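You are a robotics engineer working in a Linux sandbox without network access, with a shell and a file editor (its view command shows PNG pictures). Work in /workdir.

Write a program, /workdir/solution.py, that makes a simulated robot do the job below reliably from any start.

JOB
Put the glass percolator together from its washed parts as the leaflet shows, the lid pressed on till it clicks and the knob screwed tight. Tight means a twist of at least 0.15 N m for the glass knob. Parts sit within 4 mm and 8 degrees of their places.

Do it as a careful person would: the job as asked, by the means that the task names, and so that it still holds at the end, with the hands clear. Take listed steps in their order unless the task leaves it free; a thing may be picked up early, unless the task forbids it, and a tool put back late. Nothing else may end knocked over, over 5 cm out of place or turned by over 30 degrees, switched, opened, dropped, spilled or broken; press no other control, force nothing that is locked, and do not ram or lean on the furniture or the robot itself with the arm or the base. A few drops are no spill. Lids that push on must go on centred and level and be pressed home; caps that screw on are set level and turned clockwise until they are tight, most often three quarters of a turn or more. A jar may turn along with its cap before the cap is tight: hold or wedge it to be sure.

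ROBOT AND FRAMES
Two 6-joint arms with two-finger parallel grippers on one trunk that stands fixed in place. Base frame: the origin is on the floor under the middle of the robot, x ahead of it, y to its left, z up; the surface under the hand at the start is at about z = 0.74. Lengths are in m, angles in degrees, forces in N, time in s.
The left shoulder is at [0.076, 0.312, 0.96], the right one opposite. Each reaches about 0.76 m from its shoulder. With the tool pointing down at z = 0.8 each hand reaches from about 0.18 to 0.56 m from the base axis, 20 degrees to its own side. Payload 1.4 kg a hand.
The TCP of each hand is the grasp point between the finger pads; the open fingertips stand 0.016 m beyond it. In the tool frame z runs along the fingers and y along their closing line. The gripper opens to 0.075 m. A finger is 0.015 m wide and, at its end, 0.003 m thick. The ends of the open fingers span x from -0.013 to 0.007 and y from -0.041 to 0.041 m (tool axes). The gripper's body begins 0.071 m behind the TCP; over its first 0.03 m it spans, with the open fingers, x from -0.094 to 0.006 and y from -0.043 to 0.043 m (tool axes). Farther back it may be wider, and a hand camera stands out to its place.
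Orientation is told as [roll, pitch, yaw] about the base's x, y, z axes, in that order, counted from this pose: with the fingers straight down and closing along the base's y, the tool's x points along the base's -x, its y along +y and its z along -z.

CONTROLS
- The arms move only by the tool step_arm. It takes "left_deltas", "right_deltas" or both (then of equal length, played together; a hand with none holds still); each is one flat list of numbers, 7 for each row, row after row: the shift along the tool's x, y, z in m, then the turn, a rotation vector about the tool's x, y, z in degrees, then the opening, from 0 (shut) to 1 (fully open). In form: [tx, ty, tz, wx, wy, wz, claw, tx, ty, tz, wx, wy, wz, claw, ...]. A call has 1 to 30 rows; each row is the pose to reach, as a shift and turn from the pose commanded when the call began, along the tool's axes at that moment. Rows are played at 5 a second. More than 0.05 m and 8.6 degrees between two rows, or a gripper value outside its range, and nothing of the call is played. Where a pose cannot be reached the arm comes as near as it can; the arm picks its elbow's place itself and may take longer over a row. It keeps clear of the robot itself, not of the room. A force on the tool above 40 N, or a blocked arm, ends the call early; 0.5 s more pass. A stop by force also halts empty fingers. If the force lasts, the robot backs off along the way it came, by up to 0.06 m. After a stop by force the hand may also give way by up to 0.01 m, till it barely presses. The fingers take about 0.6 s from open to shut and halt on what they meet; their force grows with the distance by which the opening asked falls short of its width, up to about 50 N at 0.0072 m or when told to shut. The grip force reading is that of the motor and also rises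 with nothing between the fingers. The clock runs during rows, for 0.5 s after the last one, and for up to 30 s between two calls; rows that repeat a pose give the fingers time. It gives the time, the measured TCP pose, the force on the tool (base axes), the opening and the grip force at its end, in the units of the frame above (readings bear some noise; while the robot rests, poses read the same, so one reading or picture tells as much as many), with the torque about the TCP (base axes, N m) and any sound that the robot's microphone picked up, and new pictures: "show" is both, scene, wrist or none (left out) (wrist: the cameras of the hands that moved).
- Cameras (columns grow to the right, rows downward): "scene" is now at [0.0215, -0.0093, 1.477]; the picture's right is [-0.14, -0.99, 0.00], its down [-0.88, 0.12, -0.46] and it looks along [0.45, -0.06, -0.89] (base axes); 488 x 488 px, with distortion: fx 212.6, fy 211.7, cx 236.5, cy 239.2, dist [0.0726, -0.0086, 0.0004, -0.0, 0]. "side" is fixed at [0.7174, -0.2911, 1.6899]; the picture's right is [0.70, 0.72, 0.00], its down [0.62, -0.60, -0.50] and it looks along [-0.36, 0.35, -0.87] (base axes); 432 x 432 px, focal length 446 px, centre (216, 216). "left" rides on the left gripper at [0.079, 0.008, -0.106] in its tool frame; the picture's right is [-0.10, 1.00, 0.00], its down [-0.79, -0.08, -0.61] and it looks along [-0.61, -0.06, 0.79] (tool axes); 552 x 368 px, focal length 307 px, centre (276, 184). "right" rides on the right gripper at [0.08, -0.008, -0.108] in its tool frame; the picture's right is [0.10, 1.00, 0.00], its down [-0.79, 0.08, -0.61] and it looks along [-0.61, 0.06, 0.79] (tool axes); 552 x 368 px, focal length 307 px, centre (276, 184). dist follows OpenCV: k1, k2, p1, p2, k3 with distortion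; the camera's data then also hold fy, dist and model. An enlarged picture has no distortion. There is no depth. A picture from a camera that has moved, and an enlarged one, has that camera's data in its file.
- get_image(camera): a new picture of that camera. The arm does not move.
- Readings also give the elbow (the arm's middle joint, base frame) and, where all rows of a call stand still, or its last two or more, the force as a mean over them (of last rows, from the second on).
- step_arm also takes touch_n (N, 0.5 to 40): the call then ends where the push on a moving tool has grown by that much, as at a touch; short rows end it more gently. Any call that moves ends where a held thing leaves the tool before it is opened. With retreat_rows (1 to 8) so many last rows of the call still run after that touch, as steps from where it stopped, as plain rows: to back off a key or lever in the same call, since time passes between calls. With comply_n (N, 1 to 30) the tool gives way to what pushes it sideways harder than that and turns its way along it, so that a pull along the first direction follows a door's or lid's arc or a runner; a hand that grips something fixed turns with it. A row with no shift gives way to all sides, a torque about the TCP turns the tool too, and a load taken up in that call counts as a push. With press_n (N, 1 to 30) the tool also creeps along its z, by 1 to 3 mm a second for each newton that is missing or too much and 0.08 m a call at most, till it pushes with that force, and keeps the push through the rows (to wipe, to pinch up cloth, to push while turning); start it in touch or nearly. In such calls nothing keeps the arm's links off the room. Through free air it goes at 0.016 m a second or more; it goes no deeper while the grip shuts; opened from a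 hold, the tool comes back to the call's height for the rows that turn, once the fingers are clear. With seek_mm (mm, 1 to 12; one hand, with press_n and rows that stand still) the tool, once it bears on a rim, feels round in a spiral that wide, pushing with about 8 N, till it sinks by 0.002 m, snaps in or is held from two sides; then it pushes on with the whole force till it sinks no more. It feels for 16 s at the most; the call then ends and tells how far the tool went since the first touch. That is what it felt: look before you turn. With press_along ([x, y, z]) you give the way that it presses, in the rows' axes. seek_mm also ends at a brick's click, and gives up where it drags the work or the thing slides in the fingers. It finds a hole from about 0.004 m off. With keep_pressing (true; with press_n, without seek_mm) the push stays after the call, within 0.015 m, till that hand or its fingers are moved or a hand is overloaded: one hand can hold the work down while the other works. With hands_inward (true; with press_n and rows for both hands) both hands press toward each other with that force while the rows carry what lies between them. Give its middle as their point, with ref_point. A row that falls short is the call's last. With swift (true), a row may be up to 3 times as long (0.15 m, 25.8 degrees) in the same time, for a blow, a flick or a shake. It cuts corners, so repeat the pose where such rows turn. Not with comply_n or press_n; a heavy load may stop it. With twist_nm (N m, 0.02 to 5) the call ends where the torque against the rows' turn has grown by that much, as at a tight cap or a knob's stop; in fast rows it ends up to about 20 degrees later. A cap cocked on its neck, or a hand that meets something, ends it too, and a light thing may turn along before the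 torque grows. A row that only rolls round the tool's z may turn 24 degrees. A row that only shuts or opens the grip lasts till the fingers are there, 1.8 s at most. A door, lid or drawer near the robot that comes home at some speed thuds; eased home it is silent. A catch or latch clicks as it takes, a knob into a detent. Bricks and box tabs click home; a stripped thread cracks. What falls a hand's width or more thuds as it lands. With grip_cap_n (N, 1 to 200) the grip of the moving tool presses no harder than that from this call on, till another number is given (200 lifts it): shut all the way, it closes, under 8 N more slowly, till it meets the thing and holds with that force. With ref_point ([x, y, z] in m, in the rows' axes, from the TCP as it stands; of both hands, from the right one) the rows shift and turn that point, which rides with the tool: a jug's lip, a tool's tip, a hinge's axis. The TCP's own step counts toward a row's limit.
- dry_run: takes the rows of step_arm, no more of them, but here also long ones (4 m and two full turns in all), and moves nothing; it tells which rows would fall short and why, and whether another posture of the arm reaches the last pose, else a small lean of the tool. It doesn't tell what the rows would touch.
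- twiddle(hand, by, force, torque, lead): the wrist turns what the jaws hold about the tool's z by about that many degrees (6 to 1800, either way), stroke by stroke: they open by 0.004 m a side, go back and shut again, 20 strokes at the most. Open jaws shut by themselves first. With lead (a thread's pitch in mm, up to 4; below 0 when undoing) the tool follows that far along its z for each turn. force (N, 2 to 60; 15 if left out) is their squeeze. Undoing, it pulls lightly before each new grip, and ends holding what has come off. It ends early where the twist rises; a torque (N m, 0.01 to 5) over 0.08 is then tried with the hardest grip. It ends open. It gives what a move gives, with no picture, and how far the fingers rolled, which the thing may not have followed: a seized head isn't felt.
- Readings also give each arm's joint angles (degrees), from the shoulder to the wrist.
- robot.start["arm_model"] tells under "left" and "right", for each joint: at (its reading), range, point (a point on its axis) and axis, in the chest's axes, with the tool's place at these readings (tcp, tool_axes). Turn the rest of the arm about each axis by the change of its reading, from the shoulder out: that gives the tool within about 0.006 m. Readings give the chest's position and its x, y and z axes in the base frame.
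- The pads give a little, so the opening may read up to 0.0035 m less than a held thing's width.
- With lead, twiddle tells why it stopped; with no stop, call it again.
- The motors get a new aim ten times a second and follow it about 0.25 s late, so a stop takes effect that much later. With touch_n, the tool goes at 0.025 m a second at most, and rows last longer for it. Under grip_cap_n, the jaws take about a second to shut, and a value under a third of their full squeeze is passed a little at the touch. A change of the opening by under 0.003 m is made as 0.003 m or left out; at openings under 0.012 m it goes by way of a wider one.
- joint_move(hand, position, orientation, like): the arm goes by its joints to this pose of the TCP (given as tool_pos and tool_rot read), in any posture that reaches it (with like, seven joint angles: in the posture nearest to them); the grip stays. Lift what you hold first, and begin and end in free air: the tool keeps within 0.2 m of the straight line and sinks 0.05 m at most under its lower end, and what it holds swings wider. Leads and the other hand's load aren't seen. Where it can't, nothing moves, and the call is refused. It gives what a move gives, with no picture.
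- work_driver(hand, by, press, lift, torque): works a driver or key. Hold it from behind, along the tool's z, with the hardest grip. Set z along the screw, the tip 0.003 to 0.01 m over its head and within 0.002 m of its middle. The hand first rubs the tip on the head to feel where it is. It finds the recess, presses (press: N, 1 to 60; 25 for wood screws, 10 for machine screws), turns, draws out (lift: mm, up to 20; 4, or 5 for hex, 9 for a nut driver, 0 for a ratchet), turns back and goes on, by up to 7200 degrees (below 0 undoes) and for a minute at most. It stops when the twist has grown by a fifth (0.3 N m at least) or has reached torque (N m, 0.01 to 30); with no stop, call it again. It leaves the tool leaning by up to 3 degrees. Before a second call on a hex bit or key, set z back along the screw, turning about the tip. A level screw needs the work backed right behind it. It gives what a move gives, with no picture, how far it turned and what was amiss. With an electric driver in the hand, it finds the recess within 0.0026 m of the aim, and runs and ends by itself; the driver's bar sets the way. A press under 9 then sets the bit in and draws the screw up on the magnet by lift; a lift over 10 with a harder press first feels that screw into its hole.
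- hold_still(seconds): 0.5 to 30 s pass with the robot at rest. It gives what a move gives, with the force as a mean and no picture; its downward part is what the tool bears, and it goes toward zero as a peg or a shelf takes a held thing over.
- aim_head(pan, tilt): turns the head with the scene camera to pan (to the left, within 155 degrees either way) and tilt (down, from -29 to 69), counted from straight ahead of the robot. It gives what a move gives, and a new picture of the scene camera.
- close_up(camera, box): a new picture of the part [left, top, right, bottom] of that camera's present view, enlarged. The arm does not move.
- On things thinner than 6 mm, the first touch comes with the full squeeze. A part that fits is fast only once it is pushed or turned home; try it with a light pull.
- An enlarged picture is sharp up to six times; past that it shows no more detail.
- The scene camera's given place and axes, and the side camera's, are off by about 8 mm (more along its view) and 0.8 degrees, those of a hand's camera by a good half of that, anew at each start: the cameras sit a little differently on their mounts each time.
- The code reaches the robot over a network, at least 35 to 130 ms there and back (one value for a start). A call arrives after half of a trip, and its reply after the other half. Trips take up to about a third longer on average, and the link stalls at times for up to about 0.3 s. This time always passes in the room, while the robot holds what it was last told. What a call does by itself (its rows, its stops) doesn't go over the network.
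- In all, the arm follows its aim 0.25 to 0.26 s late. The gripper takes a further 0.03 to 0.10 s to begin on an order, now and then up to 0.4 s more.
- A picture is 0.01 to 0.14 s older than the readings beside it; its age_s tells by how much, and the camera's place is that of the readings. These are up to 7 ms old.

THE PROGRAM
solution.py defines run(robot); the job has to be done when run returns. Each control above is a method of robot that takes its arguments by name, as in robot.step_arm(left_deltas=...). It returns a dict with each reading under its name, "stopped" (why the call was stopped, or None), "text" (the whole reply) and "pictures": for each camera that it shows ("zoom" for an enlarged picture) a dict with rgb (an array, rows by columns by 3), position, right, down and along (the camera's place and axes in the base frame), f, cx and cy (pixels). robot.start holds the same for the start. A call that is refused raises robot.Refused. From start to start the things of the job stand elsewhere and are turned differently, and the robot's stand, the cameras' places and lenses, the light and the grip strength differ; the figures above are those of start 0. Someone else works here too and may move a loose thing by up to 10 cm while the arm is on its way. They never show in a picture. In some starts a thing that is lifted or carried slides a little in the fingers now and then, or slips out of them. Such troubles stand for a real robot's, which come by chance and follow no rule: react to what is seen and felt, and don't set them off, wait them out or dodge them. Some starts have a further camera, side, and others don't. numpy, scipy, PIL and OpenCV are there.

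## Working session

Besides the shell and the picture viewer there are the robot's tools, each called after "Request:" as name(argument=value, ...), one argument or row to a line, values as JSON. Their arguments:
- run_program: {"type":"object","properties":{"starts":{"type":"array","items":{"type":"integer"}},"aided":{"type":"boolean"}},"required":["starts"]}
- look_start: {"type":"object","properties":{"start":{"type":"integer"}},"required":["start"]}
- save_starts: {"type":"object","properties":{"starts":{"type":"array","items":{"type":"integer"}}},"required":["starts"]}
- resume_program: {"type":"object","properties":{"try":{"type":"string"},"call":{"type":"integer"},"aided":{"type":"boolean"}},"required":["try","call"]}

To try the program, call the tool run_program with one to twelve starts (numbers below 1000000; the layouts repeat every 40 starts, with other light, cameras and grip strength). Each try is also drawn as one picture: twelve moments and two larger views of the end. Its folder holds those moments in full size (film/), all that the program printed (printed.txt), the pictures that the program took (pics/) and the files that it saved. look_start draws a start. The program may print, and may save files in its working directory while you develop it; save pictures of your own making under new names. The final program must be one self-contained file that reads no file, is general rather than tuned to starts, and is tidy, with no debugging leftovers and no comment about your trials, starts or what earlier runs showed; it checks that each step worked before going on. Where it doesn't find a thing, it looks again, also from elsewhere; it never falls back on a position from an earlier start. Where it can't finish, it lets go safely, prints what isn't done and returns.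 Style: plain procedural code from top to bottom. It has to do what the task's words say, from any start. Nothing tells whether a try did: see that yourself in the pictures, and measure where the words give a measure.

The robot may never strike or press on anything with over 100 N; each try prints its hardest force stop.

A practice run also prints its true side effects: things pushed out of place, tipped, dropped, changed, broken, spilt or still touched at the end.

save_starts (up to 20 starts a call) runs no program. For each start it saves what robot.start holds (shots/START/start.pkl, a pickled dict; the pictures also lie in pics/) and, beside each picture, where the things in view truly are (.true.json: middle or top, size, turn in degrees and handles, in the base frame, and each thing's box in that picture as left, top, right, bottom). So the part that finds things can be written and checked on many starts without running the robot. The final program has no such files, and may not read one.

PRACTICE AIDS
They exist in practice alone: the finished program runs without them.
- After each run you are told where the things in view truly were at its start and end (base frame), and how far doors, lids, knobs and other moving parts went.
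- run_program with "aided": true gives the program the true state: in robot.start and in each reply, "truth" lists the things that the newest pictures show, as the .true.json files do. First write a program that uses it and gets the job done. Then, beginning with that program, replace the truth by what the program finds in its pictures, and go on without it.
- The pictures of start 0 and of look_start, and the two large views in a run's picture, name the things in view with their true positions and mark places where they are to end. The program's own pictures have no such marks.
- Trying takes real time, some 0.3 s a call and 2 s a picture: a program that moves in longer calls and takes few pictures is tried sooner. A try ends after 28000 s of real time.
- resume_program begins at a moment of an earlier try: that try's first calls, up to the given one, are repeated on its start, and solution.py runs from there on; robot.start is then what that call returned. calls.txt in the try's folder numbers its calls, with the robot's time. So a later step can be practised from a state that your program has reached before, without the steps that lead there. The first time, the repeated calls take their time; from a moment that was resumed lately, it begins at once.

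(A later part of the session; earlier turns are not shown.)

View /workdir/tmp/a.png

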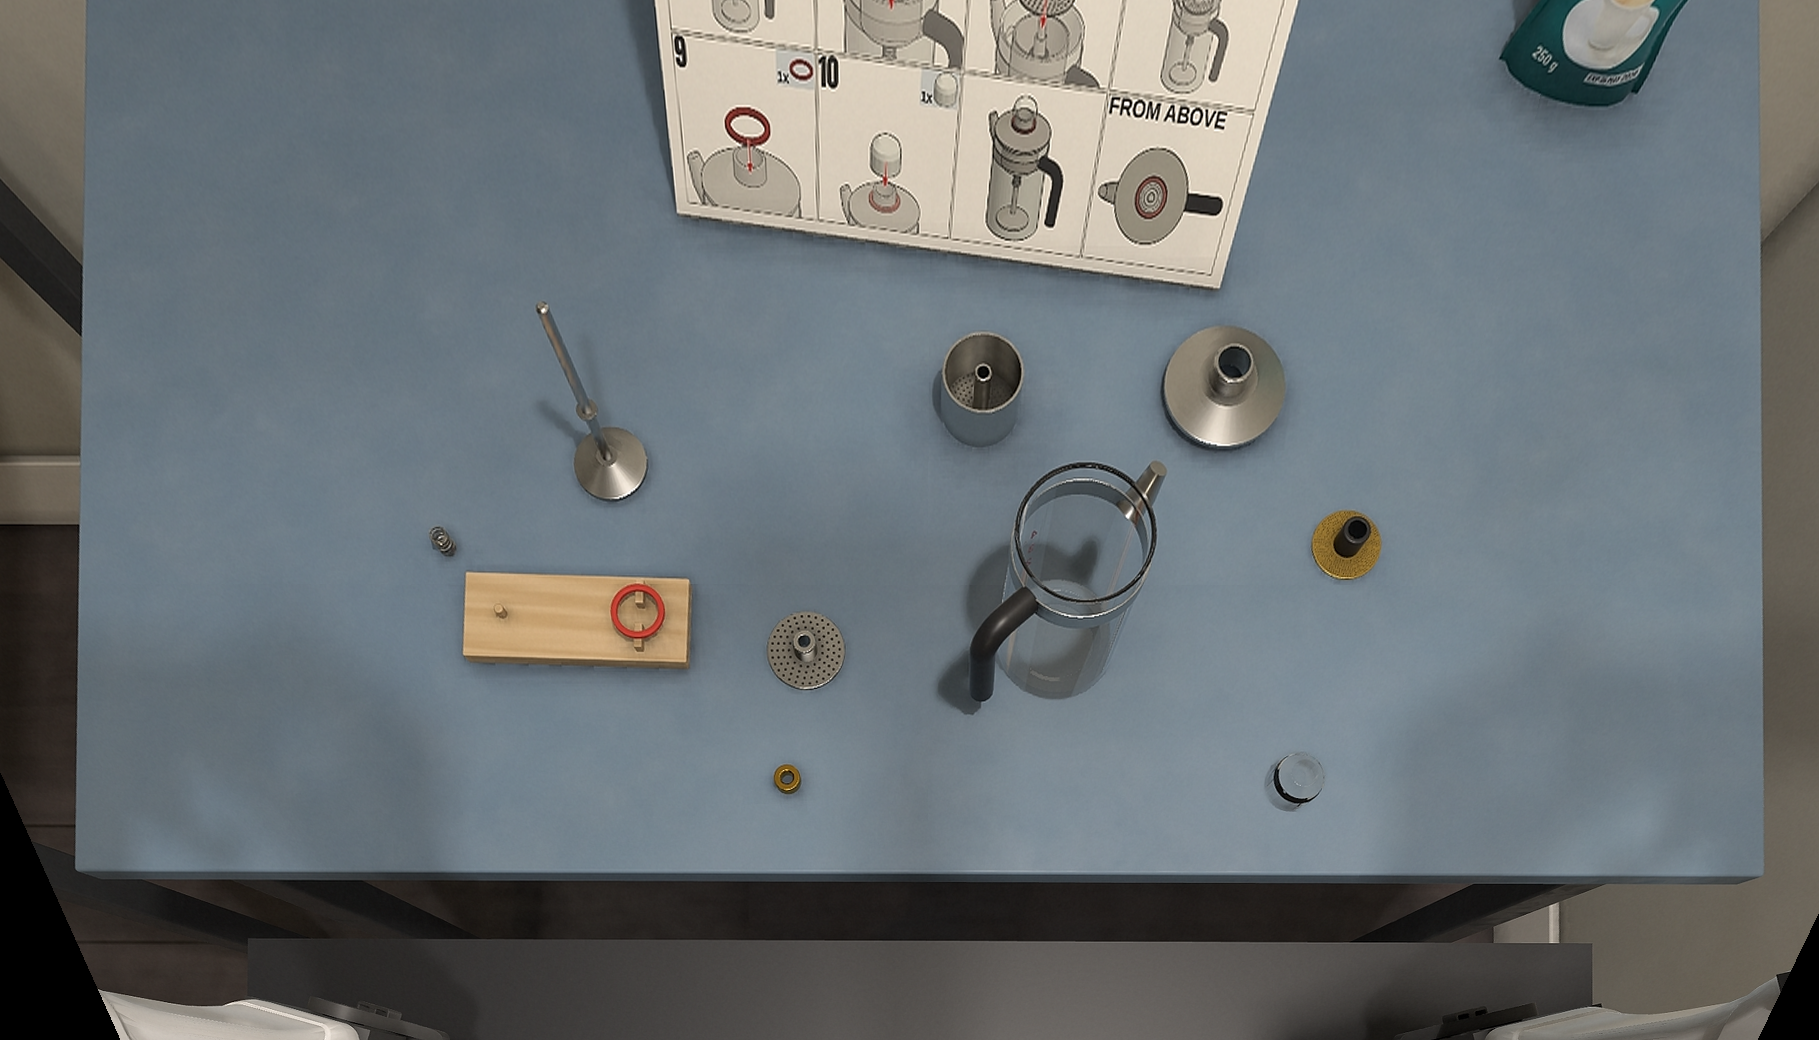

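```bash
cd /workdir && ls -la . src dev && cat dev/build.sh && cat src/a_head.py src/b_arm.py
```

```text
.:
total 56
drwxr-xr-x  9 agent agent  4096 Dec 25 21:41 .
drwxr-xr-x 22 root  root   4096 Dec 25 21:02 ..
drwxr-xr-x  2 agent agent  4096 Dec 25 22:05 dev
drwxr-xr-x  2 agent agent  4096 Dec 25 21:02 pics
drwxr-xr-x 22 agent agent  4096 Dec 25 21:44 runs
drwxr-xr-x 30 agent agent  4096 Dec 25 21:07 shots
-rw-r--r--  1 agent agent 19290 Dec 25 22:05 solution.py
drwxr-xr-x  2 agent agent  4096 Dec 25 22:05 src
drwxr-xr-x  3 agent agent  4096 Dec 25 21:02 start0
drwxr-xr-x  2 agent agent  4096 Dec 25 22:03 tmp

dev:
total 116
drwxr-xr-x 2 agent agent  4096 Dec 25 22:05 .
drwxr-xr-x 9 agent agent  4096 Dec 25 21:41 ..
-rw-r--r-- 1 agent agent  1621 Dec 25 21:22 an1.py
-rw-r--r-- 1 agent agent   922 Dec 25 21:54 b2.py
-rw-r--r-- 1 agent agent   819 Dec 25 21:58 b3.py
-rw-r--r-- 1 agent agent  2353 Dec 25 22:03 b4.py
-rwxr-xr-x 1 agent agent   202 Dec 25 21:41 build.sh
-rw-r--r-- 1 agent agent  2673 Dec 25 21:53 bundle.py
-rw-r--r-- 1 agent agent  1930 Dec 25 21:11 explib.py
-rw-r--r-- 1 agent agent  3288 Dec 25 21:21 explib2.py
-rw-r--r-- 1 agent agent  1604 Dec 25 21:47 finger.py
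-rw-r--r-- 1 agent agent  3569 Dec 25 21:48 finger2.py
-rw-r--r-- 1 agent agent   593 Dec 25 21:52 first.py
-rw-r--r-- 1 agent agent  1356 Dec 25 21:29 geo.py
-rw-r--r-- 1 agent agent  4754 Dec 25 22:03 kcal.py
-rw-r--r-- 1 agent agent   560 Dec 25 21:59 kcal0.py
-rw-r--r-- 1 agent agent  2121 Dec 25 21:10 kin.py
-rw-r--r-- 1 agent agent   286 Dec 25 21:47 lib.py
-rw-r--r-- 1 agent agent   398 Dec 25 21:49 look.py
-rw-r--r-- 1 agent agent  3233 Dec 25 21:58 models.py
-rw-r--r-- 1 agent agent   656 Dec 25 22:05 o1.py
-rw-r--r-- 1 agent agent   920 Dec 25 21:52 ov.py
-rw-r--r-- 1 agent agent  1510 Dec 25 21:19 plot.py
-rw-r--r-- 1 agent agent   625 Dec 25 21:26 show.py
-rw-r--r-- 1 agent agent   917 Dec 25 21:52 views.py
-rw-r--r-- 1 agent agent 10310 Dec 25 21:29 vis.py

src:
total 56
drwxr-xr-x 2 agent agent  4096 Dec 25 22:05 .
drwxr-xr-x 9 agent agent  4096 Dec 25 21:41 ..
-rw-r--r-- 1 agent agent  2739 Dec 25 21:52 a_head.py
-rw-r--r-- 1 agent agent  6625 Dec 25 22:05 b_arm.py
-rw-r--r-- 1 agent agent  6953 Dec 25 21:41 c_plan.py
-rw-r--r-- 1 agent agent 17175 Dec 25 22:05 d_vision.py
-rw-r--r-- 1 agent agent  3022 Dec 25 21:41 x_collect.py
-rw-r--r-- 1 agent agent  2973 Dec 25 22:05 x_survey.py
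#!/bin/bash
# build.sh part1 part2 ... : concatenates src files into solution.py
cd /workdir/src; cat "$@" > /workdir/solution.py; python3 -c "import ast;ast.parse(open('/workdir/solution.py').read())"
"""Put the glass percolator together.

The head camera finds the parts. Each part is then picked and set in its place under the eye of the hand's
own camera, which fits edge models of the parts to its pictures. Lengths are in m and angles in degrees,
except in the edge models, which are written in mm. Poses are 4 x 4 frames in the base frame; a part's own
frame has its origin in the middle of its underside and z along its axis.
"""
import cv2
import numpy as np
from scipy.spatial import ConvexHull
from scipy.spatial.transform import Rotation

TABLE = 0.74
UP = np.array([0.0, 0.0, 1.0])
DOWN = np.diag([-1.0, 1.0, -1.0])
HANDS = ("left", "right")
FULL_GAP = 0.075

POT, STEM, SPRING, COLLAR = "percolator pot", "pump stem", "basket spring", "brass collar"
BASKET, FILTER, PLATE, LID = "coffee basket", "mesh filter", "spreader plate", "pot lid"
RING, KNOB = "sealing ring", "glass knob"
ORDER = (STEM, SPRING, COLLAR, BASKET, FILTER, PLATE, LID, RING, KNOB)

# Outer radius and height of each part.
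SIZE = {POT: (0.046, 0.133), STEM: (0.028, 0.142), SPRING: (0.007, 0.018), COLLAR: (0.010, 0.009),
        BASKET: (0.030, 0.036), FILTER: (0.0265, 0.020), PLATE: (0.030, 0.015), LID: (0.046, 0.032),
        RING: (0.020, 0.004), KNOB: (0.019, 0.028)}


class Trouble(Exception):
    """A step did not work out."""


# ---------------------------------------------------------------- geometry

def unit(v):
    return v / np.linalg.norm(v, axis=-1, keepdims=True)


def turn(vector):
    return Rotation.from_rotvec(vector).as_matrix()


def turn_of(rot):
    return Rotation.from_matrix(rot).as_rotvec()


def frame(rot, pos):
    out = np.zeros(np.broadcast_shapes(np.shape(rot)[:-2], np.shape(pos)[:-1]) + (4, 4))
    out[..., :3, :3], out[..., :3, 3], out[..., 3, 3] = rot, pos, 1
    return out


def upright(pos):
    return frame(np.eye(3), pos)


def shifted(pose, by):
    return frame(pose[..., :3, :3], pose[..., :3, 3] + by)


def carry(pose, points):
    return points @ np.swapaxes(pose[..., :3, :3], -1, -2) + (pose[:3, 3] if pose.ndim == 2 else pose[..., None, :3, 3])


def swing(a, b):
    """The smallest rotation that takes direction a to direction b."""
    cross = np.cross(a, b)
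    return turn(unit(cross + 1e-12) * np.arctan2(np.linalg.norm(cross), a @ b))


def angle_between(a, b):
    return np.degrees(np.arctan2(np.linalg.norm(np.cross(a, b)), a @ b))


def attitude(yaw, pitch, roll=0.0):
    angles = np.stack(np.broadcast_arrays(roll, pitch, yaw), -1)
    return Rotation.from_euler("xyz", angles, degrees=True).as_matrix() @ DOWN


def heading(v):
    return np.degrees(np.arctan2(v[..., 1], v[..., 0]))


def level(yaw):
    return np.array([np.cos(np.radians(yaw)), np.sin(np.radians(yaw)), 0.0])


# ---------------------------------------------------------------- the arms

JOINTS = [0, 1, 3, 4, 5, 6]
FRICTION = np.array([0.52, 1.6, 1.0, 1.3, 1.15, 0.92])


def new_arm(robot, hand):
    """The state of one arm. q is what its motors read, offset is how far the links truly lie from that."""
    start = robot.start
    model = {key: np.array(value, float) for key, value in start["arm_model"][hand].items()}
    arm = {"robot": robot, "hand": hand, "at": model["at"][JOINTS], "limits": model["range"][JOINTS].T,
           "axis": unit(model["axis"][JOINTS]), "point": model["point"][JOINTS],
           "tool": frame(Rotation.from_matrix(model["tool_axes"].T).as_matrix(), model["tcp"]),
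           "chest": upright(start["chest position"]), "offset": np.zeros(6), "sag": np.zeros(6),
           "friction": FRICTION.copy(), "gap": FULL_GAP, "held": None}
    arm["base"] = carry(arm["chest"], arm["point"][0])
    note_reading(arm, start)
    arm["aim"] = forward(arm, arm["q"])[0]
    return arm


def forward(arm, q):
    """For joint angles (any number of sets): the tool's pose, and each joint's axis and a point on it."""
    angles = np.radians(q - arm["at"])[..., None, None]
    pose = np.broadcast_to(arm["chest"], np.shape(q)[:-1] + (4, 4))
    axes, points = [], []
    for j, (axis, point) in enumerate(zip(arm["axis"], arm["point"])):
        axes.append(pose[..., :3, :3] @ axis)
        points.append(pose[..., :3, :3] @ point + pose[..., :3, 3])
        k = np.cross(np.eye(3), axis)
        rot = np.eye(3) + np.sin(angles[..., j, :, :]) * k + (1 - np.cos(angles[..., j, :, :])) * (k @ k)
        pose = pose @ frame(rot, point - rot @ point)
    return pose @ arm["tool"], np.stack(axes, -2), np.stack(points, -2)


def jacobian(axes, points, at):
    """Shift of the point (m) and turn (rad) for a degree of each joint."""
    return np.radians(np.swapaxes(np.concatenate([np.cross(axes, at[..., None, :] - points), axes], -1), -1, -2))


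def inverse(arm, goal, seed=None, margin=3.0):
    """Joint angles for tool poses, and by how much (m) each is missed."""
    low, high = arm["limits"] + [[margin], [-margin]]
    low[2], high[2] = 14.0, 150.0
    if seed is None:
        seed = np.zeros(goal.shape[:-2] + (6,)) + [0, 45, 85, 30, 90, 0]
        seed[..., 0] = heading(goal[..., :3, 3] - arm["base"]) * arm["axis"][0, 2]
    q = np.clip(seed + np.zeros(goal.shape[:-2] + (6,)), low, high)
    weight = np.array([1, 1, 1, 0.3, 0.3, 0.3])
    for _ in range(30):
        pose, axes, points = forward(arm, q)
        spin = turn_of((goal[..., :3, :3] @ np.swapaxes(pose[..., :3, :3], -1, -2)).reshape(-1, 3, 3))
        error = np.concatenate([goal[..., :3, 3] - pose[..., :3, 3], spin.reshape(q.shape[:-1] + (3,))], -1) * weight
        if np.abs(error).max() < 1e-5:
            break
        jac = jacobian(axes, points, pose[..., :3, 3]) * weight[:, None]
        back = np.swapaxes(jac, -1, -2)
        step = np.linalg.solve(back @ jac + 2e-8 * np.eye(6), back @ error[..., None])[..., 0]
        q = np.clip(q + step / np.maximum(1, np.abs(step).max(-1, keepdims=True) / 25), low, high)
    return q, np.linalg.norm(error, axis=-1)


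def note_reading(arm, reply):
    hand = arm["hand"]
    q = np.array(reply[hand + "_joint angles"])[JOINTS]
    pose, axes, points = forward(arm, q)
    jac = jacobian(axes, points, pose[:3, 3])[:3]
    arm["q"] = q + jac.T @ np.linalg.solve(jac @ jac.T + 1e-6 * np.eye(3), reply[hand + "_tool_pos"] - pose[:3, 3])
    arm["opening"], arm["force"] = reply[hand + "_finger_gap"], np.array(reply[hand + "_contact_force"])
    arm["reply"] = reply


def joints(arm):
    return arm["q"] + arm["offset"]


def tool_pose(arm):
    return forward(arm, joints(arm))[0]


def send(arm, aims, gap=None, **options):
    """Play motor aims, one to a row. Gives why the call was stopped, or None."""
    arm["gap"] = arm["gap"] if gap is None else gap
    aims = np.clip(aims, arm["limits"][0] + 0.3, arm["limits"][1] - 0.3)
    poses = [arm["aim"]]
    for pose in forward(arm, aims)[0]:
        shift, spin = pose[:3, 3] - poses[-1][:3, 3], turn_of(pose[:3, :3] @ poses[-1][:3, :3].T)
        count = int(max(np.linalg.norm(shift) / 0.045, np.degrees(np.linalg.norm(spin)) / 8)) + 1
        poses += [frame(turn(-spin * k / count) @ pose[:3, :3], pose[:3, 3] - shift * k / count) for k in range(count)][::-1]
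    poses = np.array(poses[1:])
    for first in range(0, len(poses), 30):
        steps = np.linalg.inv(arm["aim"]) @ poses[first:first + 30]
        claw = np.full(len(steps), min(arm["gap"] / FULL_GAP, 1.0))
        rows = np.c_[steps[:, :3, 3], np.degrees(turn_of(steps[:, :3, :3])), claw]
        reply = arm["robot"].step_arm(**{arm["hand"] + "_deltas": rows.ravel().tolist()}, **options)
        note_reading(arm, reply)
        arm["aim"] = poses[first:first + 30][-1]
        why = reply["stopped"] or ("out of reach" if "out of reach" in reply["text"] else None)
        if why:
            arm["aim"] = forward(arm, arm["q"])[0]
            return why
    return None


def glide(arm, path, gap=None, pace=1.0, **options):
    """Go through these joint angles. Each motor is aimed ahead by as much as its friction holds it back."""
    path = np.vstack([joints(arm), path]) - arm["offset"]
    fine = np.vstack([np.linspace(a, b, 12, endpoint=False) for a, b in zip(path, path[1:])] + [path[-1]])
    poses = forward(arm, fine)[0]
    spin = np.degrees(np.linalg.norm(turn_of(poses[1:, :3, :3] @ np.swapaxes(poses[:-1, :3, :3], 1, 2)), axis=1))
    shift = np.linalg.norm(np.diff(poses[:, :3, 3], axis=0), axis=1)
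    length = np.r_[0, np.cumsum(np.max([shift / 0.022, spin / 4.0, np.abs(np.diff(fine, axis=0)).max(1) / 5], 0) + 1e-9)]
    share = np.linspace(0, 1, int(length[-1] / pace) + 3)
    share -= 0.08 * np.sin(2 * np.pi * share) - 0.12 * share * (1 - share)
    rows = np.array([np.interp(share * length[-1], length, column) for column in fine.T]).T
    way, aims = np.zeros(6), []
    for before, row in zip(rows, rows[1:]):
        way = np.clip(way + (row - before) / 0.25, -1, 1)
        aims.append(row + arm["sag"] + way * arm["friction"])
    why = send(arm, aims + [aims[-1]] * 2 + [rows[-1] + arm["sag"]], gap, **options)
    if not why:
        moved = np.abs(rows[-1] - rows[max(0, len(rows) - 4)]) > 0.8
        short = np.clip(rows[-1] - arm["q"], -0.6, 0.6) * moved
        arm["sag"] += 0.2 * short
        arm["friction"] = np.clip(arm["friction"] + 0.2 * short * way, 0.5 * FRICTION, 2 * FRICTION)
    return why


def set_gap(arm, gap, **options):
    return send(arm, [arm["q"] + arm["sag"]] * 3, gap, **options)
```

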